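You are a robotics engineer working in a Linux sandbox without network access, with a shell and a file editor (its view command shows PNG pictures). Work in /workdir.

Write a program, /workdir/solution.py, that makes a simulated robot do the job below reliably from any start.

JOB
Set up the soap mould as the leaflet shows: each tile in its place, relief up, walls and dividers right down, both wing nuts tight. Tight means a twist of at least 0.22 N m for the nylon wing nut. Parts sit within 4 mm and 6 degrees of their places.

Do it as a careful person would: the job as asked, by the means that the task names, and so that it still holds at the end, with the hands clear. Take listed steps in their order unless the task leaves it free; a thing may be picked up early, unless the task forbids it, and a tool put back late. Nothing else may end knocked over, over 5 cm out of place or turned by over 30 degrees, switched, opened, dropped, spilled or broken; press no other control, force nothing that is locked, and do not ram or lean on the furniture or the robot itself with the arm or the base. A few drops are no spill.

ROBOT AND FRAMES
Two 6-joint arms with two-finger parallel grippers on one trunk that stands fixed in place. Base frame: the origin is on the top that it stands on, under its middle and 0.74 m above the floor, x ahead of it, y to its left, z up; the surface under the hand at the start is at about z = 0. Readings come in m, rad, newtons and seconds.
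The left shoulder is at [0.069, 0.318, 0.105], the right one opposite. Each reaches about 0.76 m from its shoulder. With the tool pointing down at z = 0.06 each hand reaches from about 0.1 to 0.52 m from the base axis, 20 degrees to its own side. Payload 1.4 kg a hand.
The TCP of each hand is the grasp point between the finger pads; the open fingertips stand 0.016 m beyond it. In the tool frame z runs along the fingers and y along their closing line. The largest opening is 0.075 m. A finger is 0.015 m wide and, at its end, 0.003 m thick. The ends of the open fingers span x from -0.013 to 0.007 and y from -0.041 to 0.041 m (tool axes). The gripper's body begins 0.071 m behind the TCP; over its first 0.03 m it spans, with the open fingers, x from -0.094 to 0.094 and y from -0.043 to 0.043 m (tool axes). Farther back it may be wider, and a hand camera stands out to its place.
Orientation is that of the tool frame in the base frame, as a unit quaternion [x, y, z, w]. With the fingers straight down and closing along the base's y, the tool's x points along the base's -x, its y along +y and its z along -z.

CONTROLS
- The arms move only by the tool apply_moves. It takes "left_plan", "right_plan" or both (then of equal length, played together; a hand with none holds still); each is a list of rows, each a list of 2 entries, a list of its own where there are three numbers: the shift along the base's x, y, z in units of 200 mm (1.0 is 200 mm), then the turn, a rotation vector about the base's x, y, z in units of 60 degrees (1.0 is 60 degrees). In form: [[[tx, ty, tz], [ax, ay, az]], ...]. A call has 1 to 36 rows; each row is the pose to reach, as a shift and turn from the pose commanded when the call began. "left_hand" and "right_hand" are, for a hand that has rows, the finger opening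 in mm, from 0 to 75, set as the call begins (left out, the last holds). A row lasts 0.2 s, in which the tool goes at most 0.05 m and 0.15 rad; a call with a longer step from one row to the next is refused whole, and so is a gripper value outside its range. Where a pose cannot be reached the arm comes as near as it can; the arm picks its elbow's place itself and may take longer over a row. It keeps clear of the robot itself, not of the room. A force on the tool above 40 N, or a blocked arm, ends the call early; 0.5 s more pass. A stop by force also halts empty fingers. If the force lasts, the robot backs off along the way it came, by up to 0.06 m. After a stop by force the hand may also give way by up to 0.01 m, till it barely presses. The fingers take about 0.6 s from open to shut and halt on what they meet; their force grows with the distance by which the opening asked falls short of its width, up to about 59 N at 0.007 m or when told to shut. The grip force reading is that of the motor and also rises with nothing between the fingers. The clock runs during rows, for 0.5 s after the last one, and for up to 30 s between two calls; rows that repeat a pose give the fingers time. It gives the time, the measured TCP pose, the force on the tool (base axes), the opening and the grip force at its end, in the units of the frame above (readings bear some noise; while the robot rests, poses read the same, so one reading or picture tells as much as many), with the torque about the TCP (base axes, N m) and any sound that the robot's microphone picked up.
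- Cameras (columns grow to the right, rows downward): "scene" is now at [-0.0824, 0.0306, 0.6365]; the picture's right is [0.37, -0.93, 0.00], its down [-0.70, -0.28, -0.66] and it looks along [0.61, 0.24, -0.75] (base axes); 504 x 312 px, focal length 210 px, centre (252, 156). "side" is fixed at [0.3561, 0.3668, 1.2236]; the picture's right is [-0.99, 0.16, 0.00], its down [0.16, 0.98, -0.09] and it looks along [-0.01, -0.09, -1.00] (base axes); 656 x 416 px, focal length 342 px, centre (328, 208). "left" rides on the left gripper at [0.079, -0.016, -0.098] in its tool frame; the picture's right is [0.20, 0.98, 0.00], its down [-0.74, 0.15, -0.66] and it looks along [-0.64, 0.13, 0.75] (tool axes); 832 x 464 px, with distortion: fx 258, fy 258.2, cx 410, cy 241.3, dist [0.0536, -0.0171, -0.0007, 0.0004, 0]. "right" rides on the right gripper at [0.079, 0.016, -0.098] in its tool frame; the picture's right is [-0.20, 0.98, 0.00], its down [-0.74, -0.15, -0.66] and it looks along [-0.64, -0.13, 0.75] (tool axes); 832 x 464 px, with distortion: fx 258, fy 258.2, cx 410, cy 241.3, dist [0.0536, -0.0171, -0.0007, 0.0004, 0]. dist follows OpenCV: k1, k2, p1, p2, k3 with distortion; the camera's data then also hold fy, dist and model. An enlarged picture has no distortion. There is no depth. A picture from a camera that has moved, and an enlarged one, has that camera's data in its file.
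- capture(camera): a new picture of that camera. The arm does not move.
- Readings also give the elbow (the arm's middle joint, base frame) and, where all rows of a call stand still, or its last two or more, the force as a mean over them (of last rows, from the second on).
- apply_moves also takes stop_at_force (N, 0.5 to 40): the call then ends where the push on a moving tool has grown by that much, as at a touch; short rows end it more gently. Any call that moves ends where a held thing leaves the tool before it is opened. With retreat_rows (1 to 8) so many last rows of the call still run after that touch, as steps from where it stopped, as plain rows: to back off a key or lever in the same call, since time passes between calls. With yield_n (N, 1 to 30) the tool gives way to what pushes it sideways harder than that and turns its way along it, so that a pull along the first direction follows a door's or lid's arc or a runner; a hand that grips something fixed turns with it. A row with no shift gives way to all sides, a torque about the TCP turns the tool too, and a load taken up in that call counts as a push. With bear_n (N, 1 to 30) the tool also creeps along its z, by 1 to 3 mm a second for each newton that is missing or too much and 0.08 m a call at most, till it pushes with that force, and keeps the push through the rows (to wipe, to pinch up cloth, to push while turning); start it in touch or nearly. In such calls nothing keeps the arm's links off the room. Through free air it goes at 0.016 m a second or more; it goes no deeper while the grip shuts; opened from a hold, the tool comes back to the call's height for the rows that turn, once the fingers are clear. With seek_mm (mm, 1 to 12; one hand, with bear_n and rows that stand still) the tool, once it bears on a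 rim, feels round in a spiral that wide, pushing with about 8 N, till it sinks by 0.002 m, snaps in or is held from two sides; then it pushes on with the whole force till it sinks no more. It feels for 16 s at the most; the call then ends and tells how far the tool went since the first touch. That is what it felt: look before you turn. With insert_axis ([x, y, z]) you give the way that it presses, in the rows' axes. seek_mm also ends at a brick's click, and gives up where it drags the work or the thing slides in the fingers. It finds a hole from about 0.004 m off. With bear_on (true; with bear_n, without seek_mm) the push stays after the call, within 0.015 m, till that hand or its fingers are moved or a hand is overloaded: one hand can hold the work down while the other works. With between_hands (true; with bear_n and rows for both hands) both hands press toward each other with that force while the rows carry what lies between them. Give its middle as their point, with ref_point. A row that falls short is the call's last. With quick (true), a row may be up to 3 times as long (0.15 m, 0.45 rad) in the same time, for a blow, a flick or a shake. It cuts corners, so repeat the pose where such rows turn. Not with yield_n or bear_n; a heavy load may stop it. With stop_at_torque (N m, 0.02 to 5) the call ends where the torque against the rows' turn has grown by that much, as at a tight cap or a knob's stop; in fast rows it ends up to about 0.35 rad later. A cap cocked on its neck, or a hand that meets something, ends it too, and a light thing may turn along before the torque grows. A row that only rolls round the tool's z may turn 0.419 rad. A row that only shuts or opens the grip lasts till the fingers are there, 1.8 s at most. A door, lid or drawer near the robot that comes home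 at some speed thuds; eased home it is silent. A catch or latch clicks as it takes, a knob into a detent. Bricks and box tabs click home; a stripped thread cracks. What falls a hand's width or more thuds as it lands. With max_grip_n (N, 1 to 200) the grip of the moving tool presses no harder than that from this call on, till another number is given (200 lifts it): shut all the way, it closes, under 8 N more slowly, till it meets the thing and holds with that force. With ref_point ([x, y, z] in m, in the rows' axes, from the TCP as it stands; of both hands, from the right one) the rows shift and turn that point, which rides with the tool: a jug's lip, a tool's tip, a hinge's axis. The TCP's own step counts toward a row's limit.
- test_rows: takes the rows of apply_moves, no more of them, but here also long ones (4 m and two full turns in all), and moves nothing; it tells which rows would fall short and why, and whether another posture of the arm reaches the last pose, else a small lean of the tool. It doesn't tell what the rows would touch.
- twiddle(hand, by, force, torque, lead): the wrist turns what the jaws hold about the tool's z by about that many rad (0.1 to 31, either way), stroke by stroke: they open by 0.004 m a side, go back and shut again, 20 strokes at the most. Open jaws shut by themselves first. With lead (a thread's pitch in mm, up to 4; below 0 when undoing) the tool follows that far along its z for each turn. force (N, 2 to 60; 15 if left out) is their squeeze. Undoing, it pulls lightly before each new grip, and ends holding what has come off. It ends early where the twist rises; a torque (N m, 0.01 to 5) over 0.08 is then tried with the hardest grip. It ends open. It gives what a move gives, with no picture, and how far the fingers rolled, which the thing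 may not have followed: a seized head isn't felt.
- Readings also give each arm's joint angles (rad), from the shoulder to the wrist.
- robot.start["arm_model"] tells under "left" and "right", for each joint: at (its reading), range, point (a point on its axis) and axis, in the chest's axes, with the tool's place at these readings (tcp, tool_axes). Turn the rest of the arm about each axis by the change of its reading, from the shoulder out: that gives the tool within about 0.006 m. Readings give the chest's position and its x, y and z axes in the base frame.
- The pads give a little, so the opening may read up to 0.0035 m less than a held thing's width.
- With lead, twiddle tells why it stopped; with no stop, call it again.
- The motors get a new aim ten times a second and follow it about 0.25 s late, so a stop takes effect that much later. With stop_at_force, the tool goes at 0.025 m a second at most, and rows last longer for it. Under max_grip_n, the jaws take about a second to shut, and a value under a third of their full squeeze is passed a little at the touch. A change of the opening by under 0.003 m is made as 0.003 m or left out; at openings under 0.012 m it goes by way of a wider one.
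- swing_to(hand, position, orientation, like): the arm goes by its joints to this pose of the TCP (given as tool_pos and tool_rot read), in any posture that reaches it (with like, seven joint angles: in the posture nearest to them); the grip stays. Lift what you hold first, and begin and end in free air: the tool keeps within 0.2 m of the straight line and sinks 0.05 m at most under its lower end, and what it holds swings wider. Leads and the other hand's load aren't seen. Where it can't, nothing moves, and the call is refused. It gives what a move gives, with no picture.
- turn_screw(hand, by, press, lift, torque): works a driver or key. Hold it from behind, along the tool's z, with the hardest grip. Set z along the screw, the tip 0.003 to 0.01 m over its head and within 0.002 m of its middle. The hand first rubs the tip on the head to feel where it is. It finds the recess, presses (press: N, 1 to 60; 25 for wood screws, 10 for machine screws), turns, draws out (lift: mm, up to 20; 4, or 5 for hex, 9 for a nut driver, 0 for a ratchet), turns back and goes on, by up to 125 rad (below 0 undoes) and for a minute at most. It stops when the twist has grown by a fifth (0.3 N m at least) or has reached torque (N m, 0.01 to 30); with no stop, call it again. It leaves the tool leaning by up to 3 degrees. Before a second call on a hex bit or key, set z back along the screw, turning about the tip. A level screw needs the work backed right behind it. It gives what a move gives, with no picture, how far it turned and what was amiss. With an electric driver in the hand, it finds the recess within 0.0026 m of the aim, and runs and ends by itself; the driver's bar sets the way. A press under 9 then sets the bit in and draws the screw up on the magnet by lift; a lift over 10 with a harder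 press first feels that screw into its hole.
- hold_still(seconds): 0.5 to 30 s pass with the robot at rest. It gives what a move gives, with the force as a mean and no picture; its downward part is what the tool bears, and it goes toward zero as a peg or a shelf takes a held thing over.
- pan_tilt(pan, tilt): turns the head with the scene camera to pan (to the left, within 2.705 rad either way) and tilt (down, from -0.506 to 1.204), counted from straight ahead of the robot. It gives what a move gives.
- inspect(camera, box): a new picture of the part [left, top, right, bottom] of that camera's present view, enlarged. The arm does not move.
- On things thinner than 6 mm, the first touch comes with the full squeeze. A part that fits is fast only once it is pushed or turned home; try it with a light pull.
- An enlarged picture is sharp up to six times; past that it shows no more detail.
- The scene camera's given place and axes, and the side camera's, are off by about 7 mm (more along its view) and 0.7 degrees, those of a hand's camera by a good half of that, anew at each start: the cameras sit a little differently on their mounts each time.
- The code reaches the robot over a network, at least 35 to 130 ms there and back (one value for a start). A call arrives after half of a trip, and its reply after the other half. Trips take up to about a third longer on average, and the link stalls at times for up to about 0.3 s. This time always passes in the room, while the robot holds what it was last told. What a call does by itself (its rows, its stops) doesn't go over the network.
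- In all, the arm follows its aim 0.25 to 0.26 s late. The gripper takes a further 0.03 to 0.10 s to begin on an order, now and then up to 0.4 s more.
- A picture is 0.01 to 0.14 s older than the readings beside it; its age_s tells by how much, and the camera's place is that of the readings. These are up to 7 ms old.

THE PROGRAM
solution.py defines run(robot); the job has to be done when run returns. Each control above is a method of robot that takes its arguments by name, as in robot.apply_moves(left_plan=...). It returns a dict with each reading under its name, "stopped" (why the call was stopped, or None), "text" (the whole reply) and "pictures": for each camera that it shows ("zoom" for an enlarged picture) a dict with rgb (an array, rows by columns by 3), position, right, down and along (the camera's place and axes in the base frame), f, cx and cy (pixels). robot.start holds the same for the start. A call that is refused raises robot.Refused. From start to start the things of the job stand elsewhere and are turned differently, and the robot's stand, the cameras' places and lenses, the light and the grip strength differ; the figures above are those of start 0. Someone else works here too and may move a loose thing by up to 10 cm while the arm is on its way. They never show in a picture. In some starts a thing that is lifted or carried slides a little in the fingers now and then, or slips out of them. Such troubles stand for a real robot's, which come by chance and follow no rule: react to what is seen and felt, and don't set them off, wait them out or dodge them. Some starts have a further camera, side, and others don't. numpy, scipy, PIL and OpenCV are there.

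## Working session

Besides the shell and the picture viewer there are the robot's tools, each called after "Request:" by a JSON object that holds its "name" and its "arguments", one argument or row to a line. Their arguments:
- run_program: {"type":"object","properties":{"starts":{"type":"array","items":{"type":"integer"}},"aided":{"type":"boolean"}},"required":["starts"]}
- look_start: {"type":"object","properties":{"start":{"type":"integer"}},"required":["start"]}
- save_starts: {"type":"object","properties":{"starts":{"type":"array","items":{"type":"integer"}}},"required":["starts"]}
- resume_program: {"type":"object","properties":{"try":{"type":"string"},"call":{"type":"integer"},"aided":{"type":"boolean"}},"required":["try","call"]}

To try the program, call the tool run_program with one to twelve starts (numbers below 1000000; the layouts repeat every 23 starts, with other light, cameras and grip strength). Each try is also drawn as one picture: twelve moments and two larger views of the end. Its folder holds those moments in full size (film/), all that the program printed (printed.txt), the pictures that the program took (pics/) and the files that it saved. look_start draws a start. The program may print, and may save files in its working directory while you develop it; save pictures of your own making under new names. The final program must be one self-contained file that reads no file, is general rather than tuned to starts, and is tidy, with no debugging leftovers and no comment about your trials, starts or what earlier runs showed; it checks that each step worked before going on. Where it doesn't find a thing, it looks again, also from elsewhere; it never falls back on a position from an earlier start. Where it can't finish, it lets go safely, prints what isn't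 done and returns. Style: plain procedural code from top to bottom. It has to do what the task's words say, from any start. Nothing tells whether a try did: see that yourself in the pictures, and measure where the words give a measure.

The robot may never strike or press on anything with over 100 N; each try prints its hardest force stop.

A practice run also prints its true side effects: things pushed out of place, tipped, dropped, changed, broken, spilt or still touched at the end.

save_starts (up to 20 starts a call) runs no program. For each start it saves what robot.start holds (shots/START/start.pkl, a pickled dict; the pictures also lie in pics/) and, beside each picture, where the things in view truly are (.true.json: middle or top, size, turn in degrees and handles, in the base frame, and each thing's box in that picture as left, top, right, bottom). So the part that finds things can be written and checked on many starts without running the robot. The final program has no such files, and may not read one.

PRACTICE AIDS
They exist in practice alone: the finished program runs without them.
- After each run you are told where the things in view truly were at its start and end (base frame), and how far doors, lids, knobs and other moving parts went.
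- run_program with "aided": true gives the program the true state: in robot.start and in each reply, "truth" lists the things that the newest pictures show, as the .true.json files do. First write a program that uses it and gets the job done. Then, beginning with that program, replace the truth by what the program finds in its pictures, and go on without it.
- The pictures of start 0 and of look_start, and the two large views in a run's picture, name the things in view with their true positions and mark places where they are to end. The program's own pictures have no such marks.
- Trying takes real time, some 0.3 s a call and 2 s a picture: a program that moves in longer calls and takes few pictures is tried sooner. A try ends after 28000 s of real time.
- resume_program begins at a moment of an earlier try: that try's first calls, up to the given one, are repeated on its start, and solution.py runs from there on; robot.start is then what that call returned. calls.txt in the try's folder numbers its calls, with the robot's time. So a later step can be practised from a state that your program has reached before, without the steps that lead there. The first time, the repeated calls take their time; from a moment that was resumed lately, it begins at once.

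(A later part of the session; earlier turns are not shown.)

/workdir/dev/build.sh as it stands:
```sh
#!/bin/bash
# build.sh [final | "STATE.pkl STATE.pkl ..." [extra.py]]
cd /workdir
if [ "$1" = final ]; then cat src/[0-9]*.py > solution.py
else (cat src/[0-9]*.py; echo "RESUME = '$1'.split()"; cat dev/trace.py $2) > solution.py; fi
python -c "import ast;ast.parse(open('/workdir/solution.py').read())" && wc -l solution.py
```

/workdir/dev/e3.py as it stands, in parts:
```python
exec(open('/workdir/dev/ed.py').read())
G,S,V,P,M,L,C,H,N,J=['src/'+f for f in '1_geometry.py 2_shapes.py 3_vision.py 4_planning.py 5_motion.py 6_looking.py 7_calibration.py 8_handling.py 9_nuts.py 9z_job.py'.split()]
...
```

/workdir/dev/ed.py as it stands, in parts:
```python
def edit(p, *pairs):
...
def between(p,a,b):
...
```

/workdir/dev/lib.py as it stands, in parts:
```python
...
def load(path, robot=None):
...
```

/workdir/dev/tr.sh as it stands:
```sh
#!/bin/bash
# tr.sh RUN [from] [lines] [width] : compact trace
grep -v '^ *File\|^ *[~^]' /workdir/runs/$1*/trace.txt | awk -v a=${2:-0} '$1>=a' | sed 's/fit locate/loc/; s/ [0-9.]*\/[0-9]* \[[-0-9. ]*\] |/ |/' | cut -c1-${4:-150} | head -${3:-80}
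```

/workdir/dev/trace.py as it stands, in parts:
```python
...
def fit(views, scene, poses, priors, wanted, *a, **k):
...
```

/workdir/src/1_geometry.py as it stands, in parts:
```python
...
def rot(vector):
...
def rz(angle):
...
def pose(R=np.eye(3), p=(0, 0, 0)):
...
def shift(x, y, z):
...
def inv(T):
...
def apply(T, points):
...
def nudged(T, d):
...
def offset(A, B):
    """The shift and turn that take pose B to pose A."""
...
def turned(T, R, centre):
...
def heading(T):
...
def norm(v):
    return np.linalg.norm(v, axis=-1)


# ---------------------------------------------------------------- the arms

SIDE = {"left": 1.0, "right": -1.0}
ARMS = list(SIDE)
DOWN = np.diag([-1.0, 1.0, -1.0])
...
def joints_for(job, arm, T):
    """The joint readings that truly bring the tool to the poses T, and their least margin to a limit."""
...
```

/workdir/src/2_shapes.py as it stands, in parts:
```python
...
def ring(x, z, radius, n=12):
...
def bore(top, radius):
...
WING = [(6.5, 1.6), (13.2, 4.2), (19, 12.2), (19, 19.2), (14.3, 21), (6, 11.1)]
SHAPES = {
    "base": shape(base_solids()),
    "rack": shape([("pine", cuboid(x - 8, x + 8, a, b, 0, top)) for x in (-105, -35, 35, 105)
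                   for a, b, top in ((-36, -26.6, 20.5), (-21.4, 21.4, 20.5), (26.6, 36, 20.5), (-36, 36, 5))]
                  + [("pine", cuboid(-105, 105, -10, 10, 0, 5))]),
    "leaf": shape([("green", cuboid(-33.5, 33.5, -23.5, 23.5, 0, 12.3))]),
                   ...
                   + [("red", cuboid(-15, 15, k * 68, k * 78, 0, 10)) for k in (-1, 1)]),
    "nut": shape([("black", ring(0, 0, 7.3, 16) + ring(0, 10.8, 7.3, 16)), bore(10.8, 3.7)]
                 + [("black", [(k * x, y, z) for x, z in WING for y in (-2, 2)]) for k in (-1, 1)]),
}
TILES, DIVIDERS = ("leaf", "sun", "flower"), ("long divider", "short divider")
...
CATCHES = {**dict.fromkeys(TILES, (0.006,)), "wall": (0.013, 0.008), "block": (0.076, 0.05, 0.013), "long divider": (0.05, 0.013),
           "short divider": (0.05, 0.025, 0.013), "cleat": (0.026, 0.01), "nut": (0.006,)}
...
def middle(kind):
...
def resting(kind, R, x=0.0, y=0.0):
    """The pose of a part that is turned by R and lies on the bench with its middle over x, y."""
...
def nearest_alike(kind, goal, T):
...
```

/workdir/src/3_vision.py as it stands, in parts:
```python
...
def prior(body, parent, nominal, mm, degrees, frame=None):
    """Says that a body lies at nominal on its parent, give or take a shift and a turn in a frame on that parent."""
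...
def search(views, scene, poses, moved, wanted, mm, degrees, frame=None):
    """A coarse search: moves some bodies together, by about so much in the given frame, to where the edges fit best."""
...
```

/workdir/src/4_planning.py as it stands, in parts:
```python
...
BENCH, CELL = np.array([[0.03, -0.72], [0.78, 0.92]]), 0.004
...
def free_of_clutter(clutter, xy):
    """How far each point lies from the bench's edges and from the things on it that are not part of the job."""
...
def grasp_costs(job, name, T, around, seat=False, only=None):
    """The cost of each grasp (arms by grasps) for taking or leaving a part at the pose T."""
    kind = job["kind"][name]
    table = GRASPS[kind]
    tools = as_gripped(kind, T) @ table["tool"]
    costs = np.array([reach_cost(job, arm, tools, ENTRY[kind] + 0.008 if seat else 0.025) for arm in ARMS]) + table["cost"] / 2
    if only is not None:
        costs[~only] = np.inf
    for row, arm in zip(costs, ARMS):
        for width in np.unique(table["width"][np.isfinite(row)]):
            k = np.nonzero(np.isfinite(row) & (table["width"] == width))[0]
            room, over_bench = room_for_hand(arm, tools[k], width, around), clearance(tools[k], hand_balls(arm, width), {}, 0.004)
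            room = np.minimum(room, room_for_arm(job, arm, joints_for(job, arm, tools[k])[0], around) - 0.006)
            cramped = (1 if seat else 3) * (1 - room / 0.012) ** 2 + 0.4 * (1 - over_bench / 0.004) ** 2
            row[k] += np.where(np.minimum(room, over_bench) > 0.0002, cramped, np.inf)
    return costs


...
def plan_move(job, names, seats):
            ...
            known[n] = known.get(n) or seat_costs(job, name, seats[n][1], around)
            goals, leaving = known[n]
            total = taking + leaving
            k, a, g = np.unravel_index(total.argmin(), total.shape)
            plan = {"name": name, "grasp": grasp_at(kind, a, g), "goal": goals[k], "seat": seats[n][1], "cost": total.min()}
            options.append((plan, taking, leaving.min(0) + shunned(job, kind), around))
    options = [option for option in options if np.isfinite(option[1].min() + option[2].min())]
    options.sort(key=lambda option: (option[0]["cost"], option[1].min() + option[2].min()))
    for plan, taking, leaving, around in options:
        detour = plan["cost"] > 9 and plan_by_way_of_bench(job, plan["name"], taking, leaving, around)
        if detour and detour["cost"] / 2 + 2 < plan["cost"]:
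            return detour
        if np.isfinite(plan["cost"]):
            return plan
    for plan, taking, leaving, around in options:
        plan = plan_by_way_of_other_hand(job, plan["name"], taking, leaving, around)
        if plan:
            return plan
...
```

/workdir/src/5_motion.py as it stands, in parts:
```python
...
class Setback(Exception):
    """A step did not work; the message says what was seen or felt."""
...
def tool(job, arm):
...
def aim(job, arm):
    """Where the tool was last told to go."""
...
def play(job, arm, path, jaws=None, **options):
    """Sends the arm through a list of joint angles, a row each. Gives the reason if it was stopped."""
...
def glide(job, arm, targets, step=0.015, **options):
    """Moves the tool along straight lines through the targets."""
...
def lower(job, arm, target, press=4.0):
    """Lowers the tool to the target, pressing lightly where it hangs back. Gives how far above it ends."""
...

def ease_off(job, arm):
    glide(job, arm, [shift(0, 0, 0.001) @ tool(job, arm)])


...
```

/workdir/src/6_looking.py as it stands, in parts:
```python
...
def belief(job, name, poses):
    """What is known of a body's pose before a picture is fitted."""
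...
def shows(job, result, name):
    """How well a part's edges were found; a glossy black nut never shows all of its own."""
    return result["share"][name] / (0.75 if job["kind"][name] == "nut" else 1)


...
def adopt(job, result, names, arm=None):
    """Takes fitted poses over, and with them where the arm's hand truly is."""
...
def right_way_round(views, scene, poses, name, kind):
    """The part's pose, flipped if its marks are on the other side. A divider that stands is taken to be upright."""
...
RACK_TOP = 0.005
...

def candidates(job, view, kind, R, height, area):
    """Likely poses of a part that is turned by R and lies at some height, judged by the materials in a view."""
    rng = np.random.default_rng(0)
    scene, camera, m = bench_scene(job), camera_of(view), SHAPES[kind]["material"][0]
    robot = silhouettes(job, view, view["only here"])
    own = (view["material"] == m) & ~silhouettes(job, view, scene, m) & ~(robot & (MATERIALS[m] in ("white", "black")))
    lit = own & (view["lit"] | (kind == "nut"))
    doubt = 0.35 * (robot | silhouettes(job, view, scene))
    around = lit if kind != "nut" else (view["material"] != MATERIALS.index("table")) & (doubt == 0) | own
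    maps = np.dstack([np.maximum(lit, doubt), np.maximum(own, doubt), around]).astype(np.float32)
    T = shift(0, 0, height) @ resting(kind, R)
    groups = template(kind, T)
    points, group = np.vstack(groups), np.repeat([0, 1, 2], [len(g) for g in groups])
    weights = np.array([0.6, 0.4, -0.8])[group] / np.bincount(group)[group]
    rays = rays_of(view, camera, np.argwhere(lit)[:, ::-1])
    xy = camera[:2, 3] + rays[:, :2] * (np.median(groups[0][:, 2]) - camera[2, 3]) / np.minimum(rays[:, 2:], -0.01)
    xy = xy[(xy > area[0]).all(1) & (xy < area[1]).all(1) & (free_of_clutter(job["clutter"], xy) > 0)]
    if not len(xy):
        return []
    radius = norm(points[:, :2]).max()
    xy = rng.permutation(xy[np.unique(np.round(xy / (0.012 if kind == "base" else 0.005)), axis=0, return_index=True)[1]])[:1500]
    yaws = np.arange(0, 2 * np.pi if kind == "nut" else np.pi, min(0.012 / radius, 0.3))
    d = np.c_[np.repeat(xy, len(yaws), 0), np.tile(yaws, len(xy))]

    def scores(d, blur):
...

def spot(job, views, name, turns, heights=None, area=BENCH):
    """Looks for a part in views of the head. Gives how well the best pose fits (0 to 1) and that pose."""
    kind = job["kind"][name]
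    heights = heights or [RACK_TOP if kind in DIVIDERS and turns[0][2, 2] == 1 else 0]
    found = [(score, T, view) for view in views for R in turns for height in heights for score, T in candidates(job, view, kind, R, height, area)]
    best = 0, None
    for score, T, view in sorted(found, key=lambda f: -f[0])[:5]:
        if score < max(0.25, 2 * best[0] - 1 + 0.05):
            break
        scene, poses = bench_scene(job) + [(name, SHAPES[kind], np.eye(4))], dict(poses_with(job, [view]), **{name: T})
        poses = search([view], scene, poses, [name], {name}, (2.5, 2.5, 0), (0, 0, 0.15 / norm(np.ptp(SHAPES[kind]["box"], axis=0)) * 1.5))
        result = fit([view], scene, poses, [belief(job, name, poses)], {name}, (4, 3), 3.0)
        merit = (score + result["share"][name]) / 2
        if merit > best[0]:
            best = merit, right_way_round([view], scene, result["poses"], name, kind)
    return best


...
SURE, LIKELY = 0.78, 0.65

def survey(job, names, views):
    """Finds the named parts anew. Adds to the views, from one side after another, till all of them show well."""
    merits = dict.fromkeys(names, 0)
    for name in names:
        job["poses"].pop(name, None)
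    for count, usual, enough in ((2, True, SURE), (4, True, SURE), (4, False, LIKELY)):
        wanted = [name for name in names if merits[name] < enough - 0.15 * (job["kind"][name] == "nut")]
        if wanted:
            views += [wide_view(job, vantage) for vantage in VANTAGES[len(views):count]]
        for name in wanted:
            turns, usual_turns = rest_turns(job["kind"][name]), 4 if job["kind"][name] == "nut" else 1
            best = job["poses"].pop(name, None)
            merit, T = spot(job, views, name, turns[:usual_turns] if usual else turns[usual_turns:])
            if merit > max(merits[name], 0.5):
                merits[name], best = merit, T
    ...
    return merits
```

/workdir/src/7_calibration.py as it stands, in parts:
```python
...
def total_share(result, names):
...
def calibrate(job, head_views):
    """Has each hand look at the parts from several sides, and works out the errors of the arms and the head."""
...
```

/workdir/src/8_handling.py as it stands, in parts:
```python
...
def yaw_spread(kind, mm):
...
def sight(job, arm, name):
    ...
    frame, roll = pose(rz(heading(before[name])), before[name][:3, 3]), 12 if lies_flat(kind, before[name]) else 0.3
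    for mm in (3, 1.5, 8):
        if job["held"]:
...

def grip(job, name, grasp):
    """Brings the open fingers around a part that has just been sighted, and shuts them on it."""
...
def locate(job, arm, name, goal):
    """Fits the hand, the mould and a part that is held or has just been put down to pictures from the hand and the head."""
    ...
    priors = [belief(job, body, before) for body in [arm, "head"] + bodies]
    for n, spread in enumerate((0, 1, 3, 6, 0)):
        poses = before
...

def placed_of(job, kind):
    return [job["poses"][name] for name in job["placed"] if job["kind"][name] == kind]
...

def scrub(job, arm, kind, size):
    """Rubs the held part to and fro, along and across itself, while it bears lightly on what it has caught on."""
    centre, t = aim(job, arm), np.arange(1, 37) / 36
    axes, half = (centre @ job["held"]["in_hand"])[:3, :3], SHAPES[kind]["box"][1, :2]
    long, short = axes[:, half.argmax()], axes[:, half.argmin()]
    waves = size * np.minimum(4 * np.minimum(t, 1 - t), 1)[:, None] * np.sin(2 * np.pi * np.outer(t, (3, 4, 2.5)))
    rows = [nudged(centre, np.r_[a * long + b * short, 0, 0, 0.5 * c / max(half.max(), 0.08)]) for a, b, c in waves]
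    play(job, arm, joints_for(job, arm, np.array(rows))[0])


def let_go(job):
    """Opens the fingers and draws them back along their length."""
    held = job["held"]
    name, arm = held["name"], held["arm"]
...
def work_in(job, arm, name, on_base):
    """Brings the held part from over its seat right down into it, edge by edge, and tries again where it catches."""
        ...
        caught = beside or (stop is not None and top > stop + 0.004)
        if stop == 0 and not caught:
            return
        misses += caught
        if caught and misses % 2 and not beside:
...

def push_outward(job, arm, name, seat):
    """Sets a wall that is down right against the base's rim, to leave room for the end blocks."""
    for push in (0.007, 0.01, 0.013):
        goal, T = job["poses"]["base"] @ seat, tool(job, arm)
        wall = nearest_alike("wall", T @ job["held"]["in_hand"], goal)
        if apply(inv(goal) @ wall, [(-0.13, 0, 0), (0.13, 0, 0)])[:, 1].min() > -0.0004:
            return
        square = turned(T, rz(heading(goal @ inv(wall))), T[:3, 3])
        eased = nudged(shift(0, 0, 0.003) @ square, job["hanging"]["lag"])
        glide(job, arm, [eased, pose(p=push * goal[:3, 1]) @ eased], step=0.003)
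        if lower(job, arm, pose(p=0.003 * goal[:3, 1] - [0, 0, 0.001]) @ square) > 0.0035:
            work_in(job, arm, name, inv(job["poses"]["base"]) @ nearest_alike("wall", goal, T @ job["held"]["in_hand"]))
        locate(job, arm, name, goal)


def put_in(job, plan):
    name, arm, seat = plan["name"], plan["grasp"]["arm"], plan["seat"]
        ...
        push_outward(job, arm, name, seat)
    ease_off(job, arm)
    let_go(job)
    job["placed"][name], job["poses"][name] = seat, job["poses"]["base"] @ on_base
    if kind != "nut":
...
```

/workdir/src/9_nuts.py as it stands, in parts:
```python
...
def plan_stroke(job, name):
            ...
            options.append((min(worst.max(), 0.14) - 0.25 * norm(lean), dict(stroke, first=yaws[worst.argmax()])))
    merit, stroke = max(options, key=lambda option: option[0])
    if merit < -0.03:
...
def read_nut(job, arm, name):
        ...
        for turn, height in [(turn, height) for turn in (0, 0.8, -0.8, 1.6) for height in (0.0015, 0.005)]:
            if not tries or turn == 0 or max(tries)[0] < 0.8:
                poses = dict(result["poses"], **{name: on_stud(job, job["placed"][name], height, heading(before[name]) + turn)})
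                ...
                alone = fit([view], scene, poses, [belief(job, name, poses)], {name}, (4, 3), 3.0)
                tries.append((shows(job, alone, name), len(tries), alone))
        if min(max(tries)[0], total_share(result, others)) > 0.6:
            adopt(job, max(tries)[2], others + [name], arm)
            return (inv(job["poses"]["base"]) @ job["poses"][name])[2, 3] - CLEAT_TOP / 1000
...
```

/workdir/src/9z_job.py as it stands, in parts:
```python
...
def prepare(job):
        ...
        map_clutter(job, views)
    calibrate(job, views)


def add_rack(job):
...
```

```bash
cd /workdir; python dev/stat.py 044; grep -h '!!!!' runs/044*/trace.txt; grep -n 'survey' runs/044_start88/trace.txt | cut -c1-700
```

```text
044_start69 sunL(0.6/0.4) flowL(0.5/0.3) leafR(0.4/0.7) leafL(0.8/0.3) sunR>() sunL(0.4/-0.2) flowR~(455.5/-56.4) flowL(0.9/0.3) wallLs(0.6/-0.1) wallL(0.6/0.2) blocL(0.6/-0.2) blocR>() blocL(0.8/-0.3) longL(1.3/-0.4) shorL(1.1/0.4) shorLs(1.5/0.7) cleaL(0.6/-0.1) cleaLsssssuuuuu(3.4/8.6 !675:cleat does not go in!) cleaL>() cleaL(1.2/0.4) nutRu(t13:0.49) nutL>() nutLssuuuuuuuu(4./10.4 !1001:nut does not go in!) nutLsssuuuuuu(1.5/5.5 !1102:nut does not go in!) nutL~() nutL( !1143:fingers do not get aroun!) nutLsssuuuuuuu(1.2/5./ !1267:nut does not go in!) nutLsuuuuuuuu(1.3/5.2 !1383:nut does not go in!) nutL~() nutL( !1437:fingers do not get aroun!) nutL(t14:0.48) end(real=2438)
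044_start70 sunR(0.5/-0.2) flowR(0.5/-0.1) leafR(0.2/0.1) sunR(1./0.7) leafR(0.4/0.2) flowR(0.7/0.2) wallL(1.1/0./) wallLsu(1.1/-0.2) blocR(1.2/0.7) blocR(1.2/0./) longL(1.7/0.6) shorL(1.2/0.8) shorLu(0.7/0.3) cleaL(528.8/-58./) cleaL(0.8/-0.3) cleaL(0.8/0.3) nutL(t13:0.47) nutR(t13:0.46) end(real=1202)
044_start72 flowL(0.3/-0.1) sunR(0.7/-0.3) leafR(0.6/-0.3) leafL(0.4/0.3) sunR(1.4/-0.3) flowR~(458.3/-13.3) flowR(0.5/-0.7) wallLu(0.4/-0.4) wallL(1.4/0.5) blocL(275.1/32.5) blocR(1.2/0.4) blocRs(1.3/0.3) longL(1./0.1) shorL(0.9/0.5) shorL(1./0.4) cleaL(2./0.1) cleaL>(701.9/-57.2) cleaL>() cleaL(1.2/-0.2) nutL(t13:0.51) nutL~() nutL(t14:0.51) end(real=1464)
044_start76 leafR(0.4/-0.1) flowR(0.5/-0.1) sunR(0.5/0./) flowR(0.5/0.1) leafR(0.5/0.3) sunR~(389.3/-18.7) sunR(0.8/-0.3) wallL(0.5/0.5) wallL(0.2/0./) blocR(0.5/40.6 !331:block or the mould is no!) blocRs(1.2/0.2) blocR>() blocR(0.8/1.6) longL(1.2/-0.1) shorL(1./0.1) shorL(0.8/0.4) cleaL(1.1/1.1) cleaL(1.3/0.5) nutL(t13:0.79) nutR>() nutR(t13:0.57) end(real=1342)
044_start81 flowR(0.5/-0.1) sunR(0.3/-0.3) leafR(0.4/0./) sunR(0.7/0.4) leafR(0.5/0.1) flowR>() flowR(0.7/0.1) wallLsu(1.2/0./) wallL(0.6/-0.3) blocRsssuuu(1.3/0.7) blocR>() blocR(1.3/0.5) longL(1.7/-0.1) shorLsu(1.5/0.6) shorL(1.3/0.9) cleaL(0.7/0.2) cleaL(0.8/0.2) nutLs(t13:0.51) nutL>() nutLsuu(t16:0.48) end(real=1379)
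044_start88 flowL(0.6/0.3) sunLsu(0.7/0.4) leafR(0.6/0.3) leafL(0.3/0.3) flowR(0.5/0.4) sunRu(0.7/0.6) wallL(0.2/-0.2) wallL(1.2/0./) blocLs(1.2/0.2) blocL(0.6/-0.1) longL(0.7/-0.7) shorR=(300./-12.3) shorL(1.4/0.3) shorL(0.7/0.6) cleaLs(2.4/-0.2) cleaL~(413.8/-57./) cleaL~(169.1/-34.6) cleaL(0.7/1.6) nutL(t13:0.47) nutL>() nutL(t14:0.48) end(real=1313)
675 !!!! the cleat does not go in
1001 !!!! the nut does not go in
1102 !!!! the nut does not go in
1143 !!!! the fingers do not get around the nut
1267 !!!! the nut does not go in
1383 !!!! the nut does not go in
1437 !!!! the fingers do not get around the nut
446 !!!! the cleat is not where it was seen
356 !!!! the block is not where it was seen
571 !!!! the cleat is not where it was seen
331 !!!! the block or the mould is not where it should be
411 !!!! the short divider is not where it was seen
544 !!!! the cleat is not where it was seen
2:27 survey 4 views base:0.87[333 233 0]
4:27 survey 4 views leaf 1:0.94[521 57 0] sun 1:0.92[423 -50 0] flower 1:0.95[317 10 0] leaf 2:0.85[378 -122 0] sun 2:0.91[553 -41 0] flower 2:0.93[534 -165 0] wall 1:0.89[430 462 0] wall 2:0.86[343 415 0] block 1:0.91[298 -110 0] block 2:0.90[159 45 0] long divider 1:0.82[395 515 5] short divider 1:0.51[673 -169 5] short divider 2:0.49None cleat 1:0.81[349 731 0] cleat 2:0.79[476 682 0] nut 1:0.87[466 282 7] nut 2:0.89[453 180 7]
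266:437 survey 4 views short divider 1:0.81[466 561 5] short divider 2:0.81[325 566 5]
356:570 survey 4 views cleat 2:0.78[473 682 0]
375:607 survey 2 views cleat 2:0.79[402 454 0]
```

```bash
cd /workdir; n=$(grep -n 'plan_move wall' runs/044_start81/trace.txt | head -1 | cut -d: -f2 | cut -d' ' -f1); dev/tr.sh 044_start81 $n 75 170
```

```text
231 loc x1 right | flower 1 0.97/168 [0.2 0.1 -0.1 -0.1 -0.2 0.6]
231 misfit flower [0.7 0.1] [0.2 0.1 -0.1 -0.1 -0.2 0.6]
231 ==== next_move t=384 real=352 placed=6 405MB
231 plan_move wall 2 left g123 seat cost 1.0 [229 52 18]
234 fit sight x1 left | wall 2 0.89/252 [-0.1 -0.1 0. 0. 0. -0.2]
237 line_up [-0.1 -0.5 -1.8 0.2 0.5 0.3] F[0 -1 1] lag[-2 1 -1]
239 set_jaws left 0.0 -> 13.6 51.4 at [229.1 161.1 41.3] F[0 -1 1] lag[0 0 -1]
244 loc x2 left | wall 2 0.62/317 [-0.9 0.4 1.2 -0.1 -0.3 0.1]
244 misfit wall [4.7 32.4] [2.8 2.9 31.4 0.2 -0.4 -0.3]
249 line_up [-0.5 -0.5 -1.1 0. 0.2 0.1] F[0 -1 0] lag[-1 0 1]
250 lower [0.2 -0.4 12.5 -0.6 -0.2 0.2] z 71.0 F[1 0 8] lag[-1 0 -12]
253 loc x1 left | wall 2 0.86/299 [0.2 -0.5 -0.1 0.6 0.1 -0.1]
253 misfit wall [2.5 11.1] [-1. -2.2 10.8 -1. -0.1 -0.1]
254 scrub z 71.0 F[1 1 6] lag[-1 3 -12]
255 lower [-1.4 -3.9 11.9 -2.1 0. -0.9] z 70.4 F[1 1 14] lag[0 5 -24]
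258 loc x1 left | flower 2 0.59/98 [2.2 -0.3 0.2 0.5 0.1 0. ] | wall 2 0.84/244 [-0.4 0.3 0. -0.3 -0.5 0. ]
258 misfit wall [6.3 12.3] [-0.5 -4.6 11.1 -2. -0.4 -0.7]
263 line_up [0.5 -0.3 0.4 -0.1 -0.2 0.1] F[0 1 0] lag[-2 0 -4]
265 lower [0.2 -0.6 1.1 0. -0.1 0. ] z 59.6 F[-1 0 5] lag[-2 1 -7]
268 loc x1 left | flower 2 0.61/99 [2.2 -0.3 0.2 0.6 0.1 0. ] | wall 2 0.92/213 [-0.2 0. 0. 0. -0.3 0. ]
268 misfit wall [1.4 -0.5] [1.2 -0.3 -1.8 0.3 -0.5 0.1]
271 lower [0.9 -1. 1.2 -0.4 0. 0.3] z 58.9 F[1 -3 4] lag[-3 7 -4]
274 loc x1 left | flower 2 0.61/99 [2.2 -0.3 0.3 0.5 0.1 0.1] | wall 2 0.91/214 [-0.1 0.1 0. -0.1 0. 0. ]
274 push_outward None
276 set_jaws left 32.0 -> 31.6 0.1 at [229. 52.6 59.2] F[0 1 0] lag[0 0 1]
280 loc x1 left | flower 2 0.57/93 [2.9 -0.3 0.2 0.7 0.1 0. ] | wall 2 0.76/333 [0. -0.7 -0.5 -0.2 -0.2 0.2]
280 misfit wall [1.2 0. ] [0. -0.7 -0.5 -0.2 -0.2 0.2]
280 ==== next_move t=440 real=411 placed=7 405MB
280 plan_move wall 1 left g123 seat cost 1.1 [227 -65 17]
282 fit sight x1 left | wall 1 0.87/281 [0.3 0.1 0. 0. 0. 0.1]
284 line_up [0.7 0.7 0. 0.3 -0.1 -0.1] F[0 0 1] lag[-1 3 -5]
286 set_jaws left 0.0 -> 13.6 51.0 at [346.7 248.2 39.8] F[1 0 2] lag[-1 2 -4]
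292 loc x1 left | wall 1 0.90/284 [0.1 -0.1 0.2 0.5 0. 0.1]
292 misfit wall [3.5 27.4] [1.8 -2.8 25.4 -1.3 -0.8 0.1]
301 line_up [0. -0.7 2.5 -0.2 -0.2 -0.2] F[0 -1 0] lag[1 0 0]
304 lower [-0.5 0.6 1. 0. -0.2 -0.1] z 57.1 F[0 0 3] lag[2 -2 -6]
307 loc x1 left | wall 1 0.87/223 [-0.3 0.2 -0.1 -0.1 -0.4 0. ]
307 misfit wall [0.6 0. ] [0.4 0.3 -0.9 0. -0.4 -0.1]
307 push_outward None
309 set_jaws left 30.2 -> 30.7 0.0 at [226.8 -64.2 57.2] F[0 0 1] lag[1 -1 1]
313 loc x1 left | wall 1 0.77/294 [-0.4 0.5 -0.4 -0.1 0.1 0. ]
313 misfit wall [0.6 -0.3] [0.4 -0.5 -0.4 0.1 -0.1 0. ]
313 ==== next_move t=481 real=451 placed=8 405MB
313 plan_move block 1 right g1000 seat cost 1.2 [106 -4 17]
317 fit sight x1 right | block 1 0.96/215 [0.3 -0.4 0. 0. 0. 0.2]
319 line_up [-0.2 0.5 -0.2 -0.1 0.1 0. ] F[1 0 0] lag[-2 -1 -6]
321 set_jaws right 0.0 -> 29.7 51.0 at [393.8 -462.6 41.8] F[0 0 2] lag[-2 -2 -7]
325 loc x1 right | block 1 0.82/236 [-0.1 -0.1 -0.4 0.4 0. 0.1]
325 misfit block [4.2 93. ] [-3.4 0.2 91.8 1.3 0.4 -0.8]
326 line_up [-0.2 0.2 1. 0. 0. -0.1] F[1 1 0] lag[-2 0 1]
327 lower [-0.7 -0.5 -0.5 0. 0.1 -0.1] z 129.0 F[2 3 1] lag[-1 1 2]
327 misfit block [1. 69.6] [0.8 0.3 69.5 0. -0.1 -0.1]
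328 lower [-0.7 -0.9 6.2 0.3 -0.1 0.1] z 109.7 F[0 2 5] lag[-1 2 -4]
330 loc x1 right | block 1 0.77/214 [0.5 0.4 -0.1 -0.3 0.4 0.1]
330 misfit block [1.2 50.6] [1. 0.7 50.3 -0.2 -0.3 0. ]
331 scrub z 110.4 F[1 0 4] lag[-2 2 -5]
332 lower [0.3 -0.8 6.4 0.8 -0.2 0.6] z 109.9 F[0 0 8] lag[-2 2 -11]
334 loc x1 right | block 1 0.75/199 [0.2 0.1 -0.2 -0.1 0.2 0. ]
334 misfit block [2.2 51.8] [0.6 0.5 51. -0.8 0.3 1. ]
338 line_up [-0.2 0.1 1.3 0.2 0. 0.3] F[0 0 1] lag[0 0 -4]
339 lower [-0.8 0.3 6.2 0.3 -0.1 -0.2] z 109.6 F[1 1 8] lag[0 0 -11]
341 loc x1 right | block 1 0.76/220 [-0.4 -0.3 0.1 0.3 -0.3 -0.2]
341 misfit block [1.4 50.5] [0.7 -0.9 50. -0.4 0.3 -0.2]
342 scrub z 109.0 F[0 0 6] lag[0 0 -10]
343 lower [-0.5 0.5 5.4 0.6 -0.1 -0.4] z 108.8 F[0 -1 10] lag[0 0 -16]
345 loc x1 right | block 1 0.73/223 [0. -0.1 0.1 0.1 0. 0. ]
345 misfit block [1.4 50.3] [-0.3 -1. 49.7 -0.7 0.2 -0.4]
349 line_up [-0.4 -0.3 -3. -0.3 0.1 -0.1] F[0 1 1] lag[-1 0 -2]
350 lower [-0.2 -0.3 6. -0.2 0. -0.1] z 109.4 F[0 2 7] lag[-1 0 -8]
352 loc x1 right | block 1 0.83/217 [0.3 0.1 -0.1 -0.2 0.2 0.1]
352 misfit block [1.1 51.2] [0.2 0.4 50. 1.3 -0.2 -0.5]
353 scrub z 109.5 F[0 2 6] lag[-1 0 -8]
354 lower [0.2 0.8 4.4 -0.4 0.3 -0.3] z 107.6 F[0 3 9] lag[-1 -1 -12]
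356 loc x1 right | block 1 0.75/227 [0.9 -0.1 -0.4 0.1 1.7 0. ]
356 misfit block [1.5 50.7] [-0.2 0.3 48.9 2. -0.1 -0.3]
```

```bash
cd /workdir; ls -t dev | head -50; head -30 runs/044_start88/calls.txt | cut -c1-150; ls runs/044_start88 | head -20; head -12 runs/044_start88/trace.txt | cut -c1-250
```

```text
a.png
b.png
n1.py
lib.py
trace.py
r1.py
x_flip.py
h1.py
stat.py
x.py
exp9.py
state_0698.pkl
build.sh
p1.py
e3.py
e2.py
rack.py
p2.py
e1.py
src_034
ed.py
nut5.py
nutx.py
nut4.py
nut3.py
nut2.py
snap.py
nut1.py
src_018
tr.sh
st.py
cal3.py
cal2_35.pkl
cal2_25.pkl
cal2.py
exp8.py
m.py
off3.py
off2.py
t.py
exp7.py
exp6.py
off1.py
exp5.py
geo6.py
geo5.pkl
geo5.py
geo4.py
geo3.py
vision.py
1 3.8 s apply_moves
2 4.5 s swing_to
3 8.5 s apply_moves
4 9.2 s swing_to
5 10.7 s pan_tilt
6 10.7 s inspect
7 10.8 s inspect
8 10.8 s inspect
9 10.9 s inspect
10 12.8 s pan_tilt
11 12.8 s inspect
12 12.9 s inspect
13 12.9 s inspect
14 13.0 s inspect
15 16.7 s apply_moves
16 18.0 s pan_tilt
17 18.0 s inspect
18 18.1 s inspect
19 18.1 s inspect
20 18.2 s inspect
21 21.8 s apply_moves
22 25.4 s apply_moves
23 27.5 s pan_tilt
24 27.5 s inspect
25 27.6 s inspect
26 27.6 s inspect
27 27.7 s inspect
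28 53.5 s apply_moves
29 53.6 s inspect
30 54.7 s apply_moves
calls.txt
film
film.png
fit_0031_fingertips_seen.jpg
fit_0034_anchored.jpg
fit_0036_anchored.jpg
fit_0038_anchored.jpg
fit_0040_anchored.jpg
fit_0042_anchored.jpg
fit_0044_anchored.jpg
fit_0046_anchored.jpg
fit_0048_anchored.jpg
fit_0050_anchored.jpg
fit_0054_fingertips_seen.jpg
fit_0057_anchored.jpg
fit_0059_anchored.jpg
fit_0061_anchored.jpg
fit_0063_anchored.jpg
fit_0065_anchored.jpg
fit_0067_anchored.jpg
0 ==== prepare t=0 real=0 placed=0 109MB
27 survey 4 views base:0.87[333 233 0]
27 map_clutter [516. -436.]
27 survey 4 views leaf 1:0.94[521 57 0] sun 1:0.92[423 -50 0] flower 1:0.95[317 10 0] leaf 2:0.85[378 -122 0] sun 2:0.91[553 -41 0] flower 2:0.93[534 -165 0] wall 1:0.89[430 462 0] wall 2:0.86[343 415 0] block 1:0.91[298 -110 0] block 2:0.90[159 45 0
27 map_clutter [892. -436.]
28 set_jaws left 20.0 -> 20.0 0.0 at [288.6 345.9 460.6] F[0 1 1] lag[2 1 0]
30 set_jaws left 75.0 -> 74.9 0.1 at [288.5 346.1 460.4] F[0 0 2] lag[2 1 1]
31 fit fingertips_seen x1 camera 0.84/296 [-2.7 -3.1 0.8 -0.5 0.1 0. ]
31 fingertips_seen [3.1 -14.5 137.2]
31 solve_calibration left [] dq[0. 0. 0. 0. 0. 0.] stand[0. 0. 0. 0. 0. 0.] mount[-2.4 -2. 0.9 0. 0. 0. ]
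34 fit anchored x1 left 0.86/1696 [1.4 1.2 1.3 -0.1 0.8 -0.1]
34 solve_calibration left [0.2] dq[-0.1 1.1 0.3 1.7 0.7 -0.7] stand[9.5 3.9 1.6 0.4 0.3 -0.2] mount[-2.5 -2. 0.8 0. 0. 0. ]
```

```bash
cd /workdir; cat dev/h1.py | head -50; python - <<'E'
import json
L=json.load(open('dev/layouts.json'))
for s in range(23):
    print(s,[(t['name'][:5],[round(c*1000) for c in t['centre'][:2]],round(t['yaw'])) for t in L[str(s)] if 'divider' in t['name']])
E
grep -h map_clutter runs/04[0-4]*/trace.txt | paste - - ; ls shots | wc -l
```

```text
exec(open('/workdir/dev/lib.py').read())
def pic(run,n):
    f=glob.glob(f'/workdir/runs/{run}/pics/{n:03d}_zoom.json')[0]; j=json.load(open(f)); j['rgb']=np.array(Image.open(f[:-4]+'png').convert('RGB')); return j
run=sys.argv[1]; s=int(run.split('start')[1])
job=load(sorted(glob.glob(f'/workdir/runs/{run}/state_*'))[0])
ns=[int(os.path.basename(f)[:3]) for f in sorted(glob.glob(f'/workdir/runs/{run}/pics/0[0-3]?_zoom.json'))][:16]
ims=[]
for k in range(0,16,4):
    q=[pic(run,n) for n in ns[k:k+4]]
    v=make_view(stitched(q),'cam',np.eye(4)); poses=dict(job['poses'],cam=v['reported'])
    names=landmarks(job)
    st=search([v],bench_scene(job),poses,['cam'],names,5,0.6)
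    r=fit([v],bench_scene(job),st,[prior('cam',None,v['reported'],10,1.5)],names,(6,4,3,2),3.0)
    print(ns[k],f"{total_share(r,names):.2f}",sum(r['count'].values()),diff(inv(v['reported'])@r['poses']['cam'],np.eye(4)),diff(inv(job['stand']['head']@v['reported']@job['mount']['head'])@r['poses']['cam'],np.eye(4)))
    v.update(source='head',reading=v['reported'],pose=r['poses']['cam'],covariance=r['covariance']['cam']); ims.append(v)
print(solve_calibration(job,'head',ims), diff(job['stand']['head'],np.eye(4)), diff(job['mount']['head'],np.eye(4)))
for v in ims: print(np.sqrt(np.diag(v['covariance']))*np.repeat([1e3,57],3), diff(inv(job['stand']['head']@v['reported']@job['mount']['head'])@v['pose'],np.eye(4)))
0 [('long ', [358, 537], 7), ('short', [283, 576], 7), ('short', [422, 593], 7)]
1 [('long ', [281, 316], 4), ('short', [208, 359], 4), ('short', [348, 369], 4)]
2 [('long ', [356, 271], 0), ('short', [286, 319], 0), ('short', [426, 319], 0)]
3 [('long ', [368, 520], 2), ('short', [297, 565], 2), ('short', [436, 571], 2)]
4 [('long ', [392, 316], -5), ('short', [326, 370], -5), ('short', [466, 357], -5)]
5 [('long ', [425, 521], 2), ('short', [354, 567], 2), ('short', [494, 571], 2)]
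6 [('long ', [342, 311], 0), ('short', [272, 359], 0), ('short', [412, 359], 0)]
7 [('long ', [327, 328], -8), ('short', [264, 385], -8), ('short', [403, 366], -8)]
8 [('long ', [343, 234], 0), ('short', [273, 283], 0), ('short', [413, 282], 0)]
9 [('long ', [353, 323], 7), ('short', [278, 362], 7), ('short', [417, 380], 7)]
10 [('long ', [356, 416], 6), ('short', [282, 457], 6), ('short', [421, 471], 6)]
11 [('long ', [429, 342], 20), ('short', [347, 364], 20), ('short', [479, 411], 20)]
12 [('long ', [315, 323], 8), ('short', [240, 361], 8), ('short', [378, 380], 8)]
13 [('long ', [395, 519], -5), ('short', [329, 574], -5), ('short', [469, 561], -5)]
14 [('long ', [329, 331], 10), ('short', [252, 367], 10), ('short', [390, 390], 10)]
15 [('long ', [371, 386], -1), ('short', [302, 435], -1), ('short', [442, 432], -1)]
16 [('long ', [324, 316], -2), ('short', [255, 366], -2), ('short', [395, 362], -2)]
17 [('long ', [312, 463], 1), ('short', [241, 510], 1), ('short', [381, 513], 1)]
18 [('long ', [393, 310], 1), ('short', [322, 357], 1), ('short', [462, 359], 1)]
19 [('long ', [393, 508], -2), ('short', [324, 558], -2), ('short', [464, 554], -2)]
20 [('long ', [353, 422], 0), ('short', [283, 470], 0), ('short', [423, 469], 0)]
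21 [('long ', [395, 429], -2), ('short', [326, 479], -2), ('short', [466, 475], -2)]
22 [('long ', [359, 329], 4), ('short', [286, 372], 4), ('short', [426, 381], 4)]
27 map_clutter [528. -424.]	27 map_clutter [876. -424.]
27 map_clutter [688. -632.]	27 map_clutter [672. -636.]
27 map_clutter [520. -444.]	27 map_clutter [884. -440.]
27 map_clutter [680. -644.]	27 map_clutter [684. -648.]
27 map_clutter [684. -640.]	27 map_clutter [684. -640.]
27 map_clutter [516. -436.]	27 map_clutter [892. -436.]
23
```

```bash
cd /workdir; cp -r src dev/src_044; cat > /tmp/e1.py <<'E'
exec(open('/workdir/dev/ed.py').read())
edit('src/2_shapes.py',
 ('ring(0, 0, 7.3, 16) + ring(0, 10.8, 7.3, 16)), bore(10.8, 3.7)]', 'ring(0, 0, 7.5, 16) + ring(0, 10.8, 7.5, 16)), bore(10.8, 3.5)]'),
 ('for x, z in WING for y in (-2, 2)]', 'for x, z in WING for y in (-1.8, 1.8)]'))
edit('src/6_looking.py',
 ('''    return result["share"][name] / (0.75 if job["kind"][name] == "nut" else 1)''', '''    return min(result["share"][name] / (0.75 if job["kind"][name] == "nut" else 1), 1)'''),
 ('''    xy = xy[(xy > area[0]).all(1) & (xy < area[1]).all(1) & (free_of_clutter(job["clutter"], xy) > 0)]''',
  '''    xy = xy[(xy > BENCH[0]).all(1) & (xy < BENCH[1]).all(1) & (free_of_clutter(job["clutter"], xy) > -0.08 * (kind in DIVIDERS))]'''),
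 ('def candidates(job, view, kind, R, height, area):\n    """Likely poses of a part that is turned by R and lies at some height, judged by the materials in a view."""',
  'def candidates(job, view, kind, R):\n    """Likely poses of a part that is turned by R, on the bench or in the rack, judged by the materials in a view."""'),
 ('T = shift(0, 0, height) @ resting(kind, R)', 'T = shift(0, 0, RACK_TOP * (kind in DIVIDERS and R[2, 2] == 1)) @ resting(kind, R)'),
 ('def spot(job, views, name, turns, heights=None, area=BENCH):', 'def spot(job, views, name, turns):'),
 ('''    heights = heights or [RACK_TOP if kind in DIVIDERS and turns[0][2, 2] == 1 else 0]
    found = [(score, T, view) for view in views for R in turns for height in heights for score, T in candidates(job, view, kind, R, height, area)]''',
  '''    found = [(score, T, view) for view in views for R in turns for score, T in candidates(job, view, kind, R)]'''),
 ('merit = (score + result["share"][name]) / 2', 'merit = (score + shows(job, result, name)) / 2'),
 ('if merits[name] < enough - 0.15 * (job["kind"][name] == "nut")]', 'if merits[name] < enough]'),
)
edit('src/9z_job.py',
 ('''        survey(job, names, views)
        if "base"''', '''        merits = survey(job, names, views)
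        if "base"'''),
 ('''    calibrate(job, views)
''', '''    calibrate(job, views)
    job["doubted"] = {name for name in merits if merits[name] < LIKELY}
'''))
edit('src/4_planning.py',
 ('''            cramped = (1 if seat else 3) * (1 - room / 0.012) ** 2 + 0.4 * (1 - over_bench / 0.004) ** 2
''','''            cramped = (1 if seat else 3) * (1 - room / 0.012) ** 2 + 2 * np.maximum(1 - room / 0.0015, 0) + 0.4 * (1 - over_bench / 0.004) ** 2
'''))
P='src/8_handling.py'
edit(P,
 (between(P,'    for mm in (3, 1.5, 8):','def grip('), '''    tries = []
    for mm in (3, 1.5, 8):
        if job["held"]:
            poses = search([view], scene, before, [name], {name}, mm, 0.7 * mm)
            lying = prior(name, None, poses[name], 4, 3)
        else:
            poses = search([view], scene, before, [name], {name}, (mm, mm, 1), (0.3, roll, yaw_spread(kind, mm * 0.7)), frame)
            poses[name] = right_way_round([view], scene, poses, name, kind)
            rise = apply(before[name], middle(kind))[2] - apply(poses[name], middle(kind))[2]
            lying = belief(job, name, dict(poses, **{name: shift(0, 0, rise) @ poses[name]}))
        result = fit([view], scene, poses, [belief(job, arm, poses), lying], {name})
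        tries.append((shows(job, result, name), result))
        if tries[-1][0] > 0.7:
            break
    merit, result = best_of(tries)
    if merit > (0.5 if kind == "nut" else 0.4):
        return adopt(job, result, [name], arm)
    if not job["held"]:
        job["doubted"].add(name)
    raise Setback(f"the {kind} is not where it was seen")


'''),
 (between(P,'    for n, spread in enumerate((0, 1, 3, 6, 0)):','def placed_of('), '''    tries = []
    for spread in (0, 1, 3, 6):
        poses = before
        if spread:
            poses = search(views[:1], scene, poses, [arm] + [name] * held, set(bodies[:-1]), 1.5 * spread, 0.2 * spread, frame=goal)
            poses = search(views, scene, poses, [name], {name}, np.multiply(spread, (2, 0.3, 2) if held else 1.5),
                           np.multiply(spread, (0.5, 2.5, 0.5) if held else 1.5), frame=poses[arm] if held else None)
        result = fit(views, scene, poses, priors, set(bodies))
        tries.append((min(shows(job, result, name), total_share(result, bodies[:-1])) - 0.01 * spread, result))
        if tries[-1][0] > (0.6 if spread else 0.7):
            break
    merit, result = best_of(tries)
    if merit < 0.4:
        raise Setback(f"the {job['kind'][name]} or the mould is not where it should be")
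    adopt(job, result, bodies, arm)


'''),
 (between(P,'def scrub(','def let_go('), '''def scrub(job, arm, kind, size):
    """Rubs and rocks the held part, along and across itself, while it bears lightly on what it has caught on."""
    start, t = aim(job, arm), np.arange(1, 37) / 36
    T, half = start @ job["held"]["in_hand"], SHAPES[kind]["box"][1, :2]
    long, short, up = T[:3, half.argmax()], T[:3, half.argmin()], np.array([0, 0, 1])
    rock, swivel = np.cross(up, long) * 0.6 * (kind != "nut") / max(half.max(), 0.05), up * 0.5 / max(half.max(), 0.08)
    phases = 2 * np.pi * np.outer(t, (3, 3, 4, 2.5)) + [0, np.pi / 2, 0, 0]
    waves = size * np.minimum(4 * np.minimum(t, 1 - t), 1)[:, None] * np.sin(phases)
    rows = [pose(p=a * long + c * short) @ turned(start, rot(b * rock + d * swivel), apply(T, middle(kind))) for a, b, c, d in waves]
    play(job, arm, joints_for(job, arm, np.array(rows))[0])


'''),
 ('''        if stop == 0 and not caught:
            return
''','''        past_last_edge = top < CATCHES[kind][-1] - 0.0005 and norm(offset(T, goal)[:2]) < (0.0015 if kind == "nut" else 0.003)
        if stop == 0 and (not caught or misses >= 2 and past_last_edge):
            return
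'''),
 (between(P,'def push_outward(','def put_in('), '''def push_outward(job, arm, name, seat):
    """Sets a wall that is down right against the base's rim, to leave room for the end blocks."""
    for push in (0.009, 0.011, 0.013):
        goal, T = job["poses"]["base"] @ seat, tool(job, arm)
        wall = nearest_alike("wall", T @ job["held"]["in_hand"], goal)
        if push > 0.01 and apply(inv(goal) @ wall, [(-0.13, 0, 0), (0.13, 0, 0)])[:, 1].min() > -0.0005:
            return
        square = turned(T, rz(heading(goal @ inv(wall))), T[:3, 3])
        eased = nudged(shift(0, 0, 0.003) @ square, job["hanging"]["lag"])
        glide(job, arm, [eased, pose(p=push * goal[:3, 1]) @ eased], step=0.003)
        if lower(job, arm, pose(p=0.003 * goal[:3, 1] - [0, 0, 0.001]) @ square) > 0.0035:
            work_in(job, arm, name, inv(job["poses"]["base"]) @ nearest_alike("wall", goal, T @ job["held"]["in_hand"]))
        locate(job, arm, name, goal)


'''),
 ('''    ease_off(job, arm)
    let_go(job)
    job["placed"]''','''    ease_off(job, arm, 0.003 * (kind == "wall") * (job["poses"]["base"] @ seat)[:3, 1])
    let_go(job)
    job["placed"]'''),
)
edit('src/5_motion.py',
 ('''def ease_off(job, arm):
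    glide(job, arm, [shift(0, 0, 0.001) @ tool(job, arm)])''',
  '''def ease_off(job, arm, lean=(0, 0, 0)):
    """Takes the load off the tool, but for a light push the way of lean."""
    glide(job, arm, [shift(0, 0, 0.001) @ pose(p=lean) @ tool(job, arm)])'''))
edit('src/1_geometry.py',
 ('''    return np.linalg.norm(v, axis=-1)
''','''    return np.linalg.norm(v, axis=-1)


def best_of(tries):
    """The first (merit, thing) pair of the highest merit."""
    return max(tries, key=lambda pair: pair[0])
'''))
edit('src/4_planning.py', ('''    for plan, taking, leaving, around in options:
        detour''','''    for plan, taking, leaving, around in options:
        detour'''))
edit('src/9_nuts.py',
 ('merit, stroke = max(options, key=lambda option: option[0])','merit, stroke = best_of(options)'),
 ('if not tries or turn == 0 or max(tries)[0] < 0.8:','if turn == 0 or best_of(tries)[0] < 0.8:'),
 ('tries.append((shows(job, alone, name), len(tries), alone))','tries.append((shows(job, alone, name), alone))'),
 ('''        if min(max(tries)[0], total_share(result, others)) > 0.6:
            adopt(job, max(tries)[2], others + [name], arm)''','''        merit, alone = best_of(tries)
        if min(merit, total_share(result, others)) > 0.6 - 0.1 * (spread == 8):
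            adopt(job, alone, others + [name], arm)'''))
E
python /tmp/e1.py && dev/build.sh
```

```text
2594 solution.py
```

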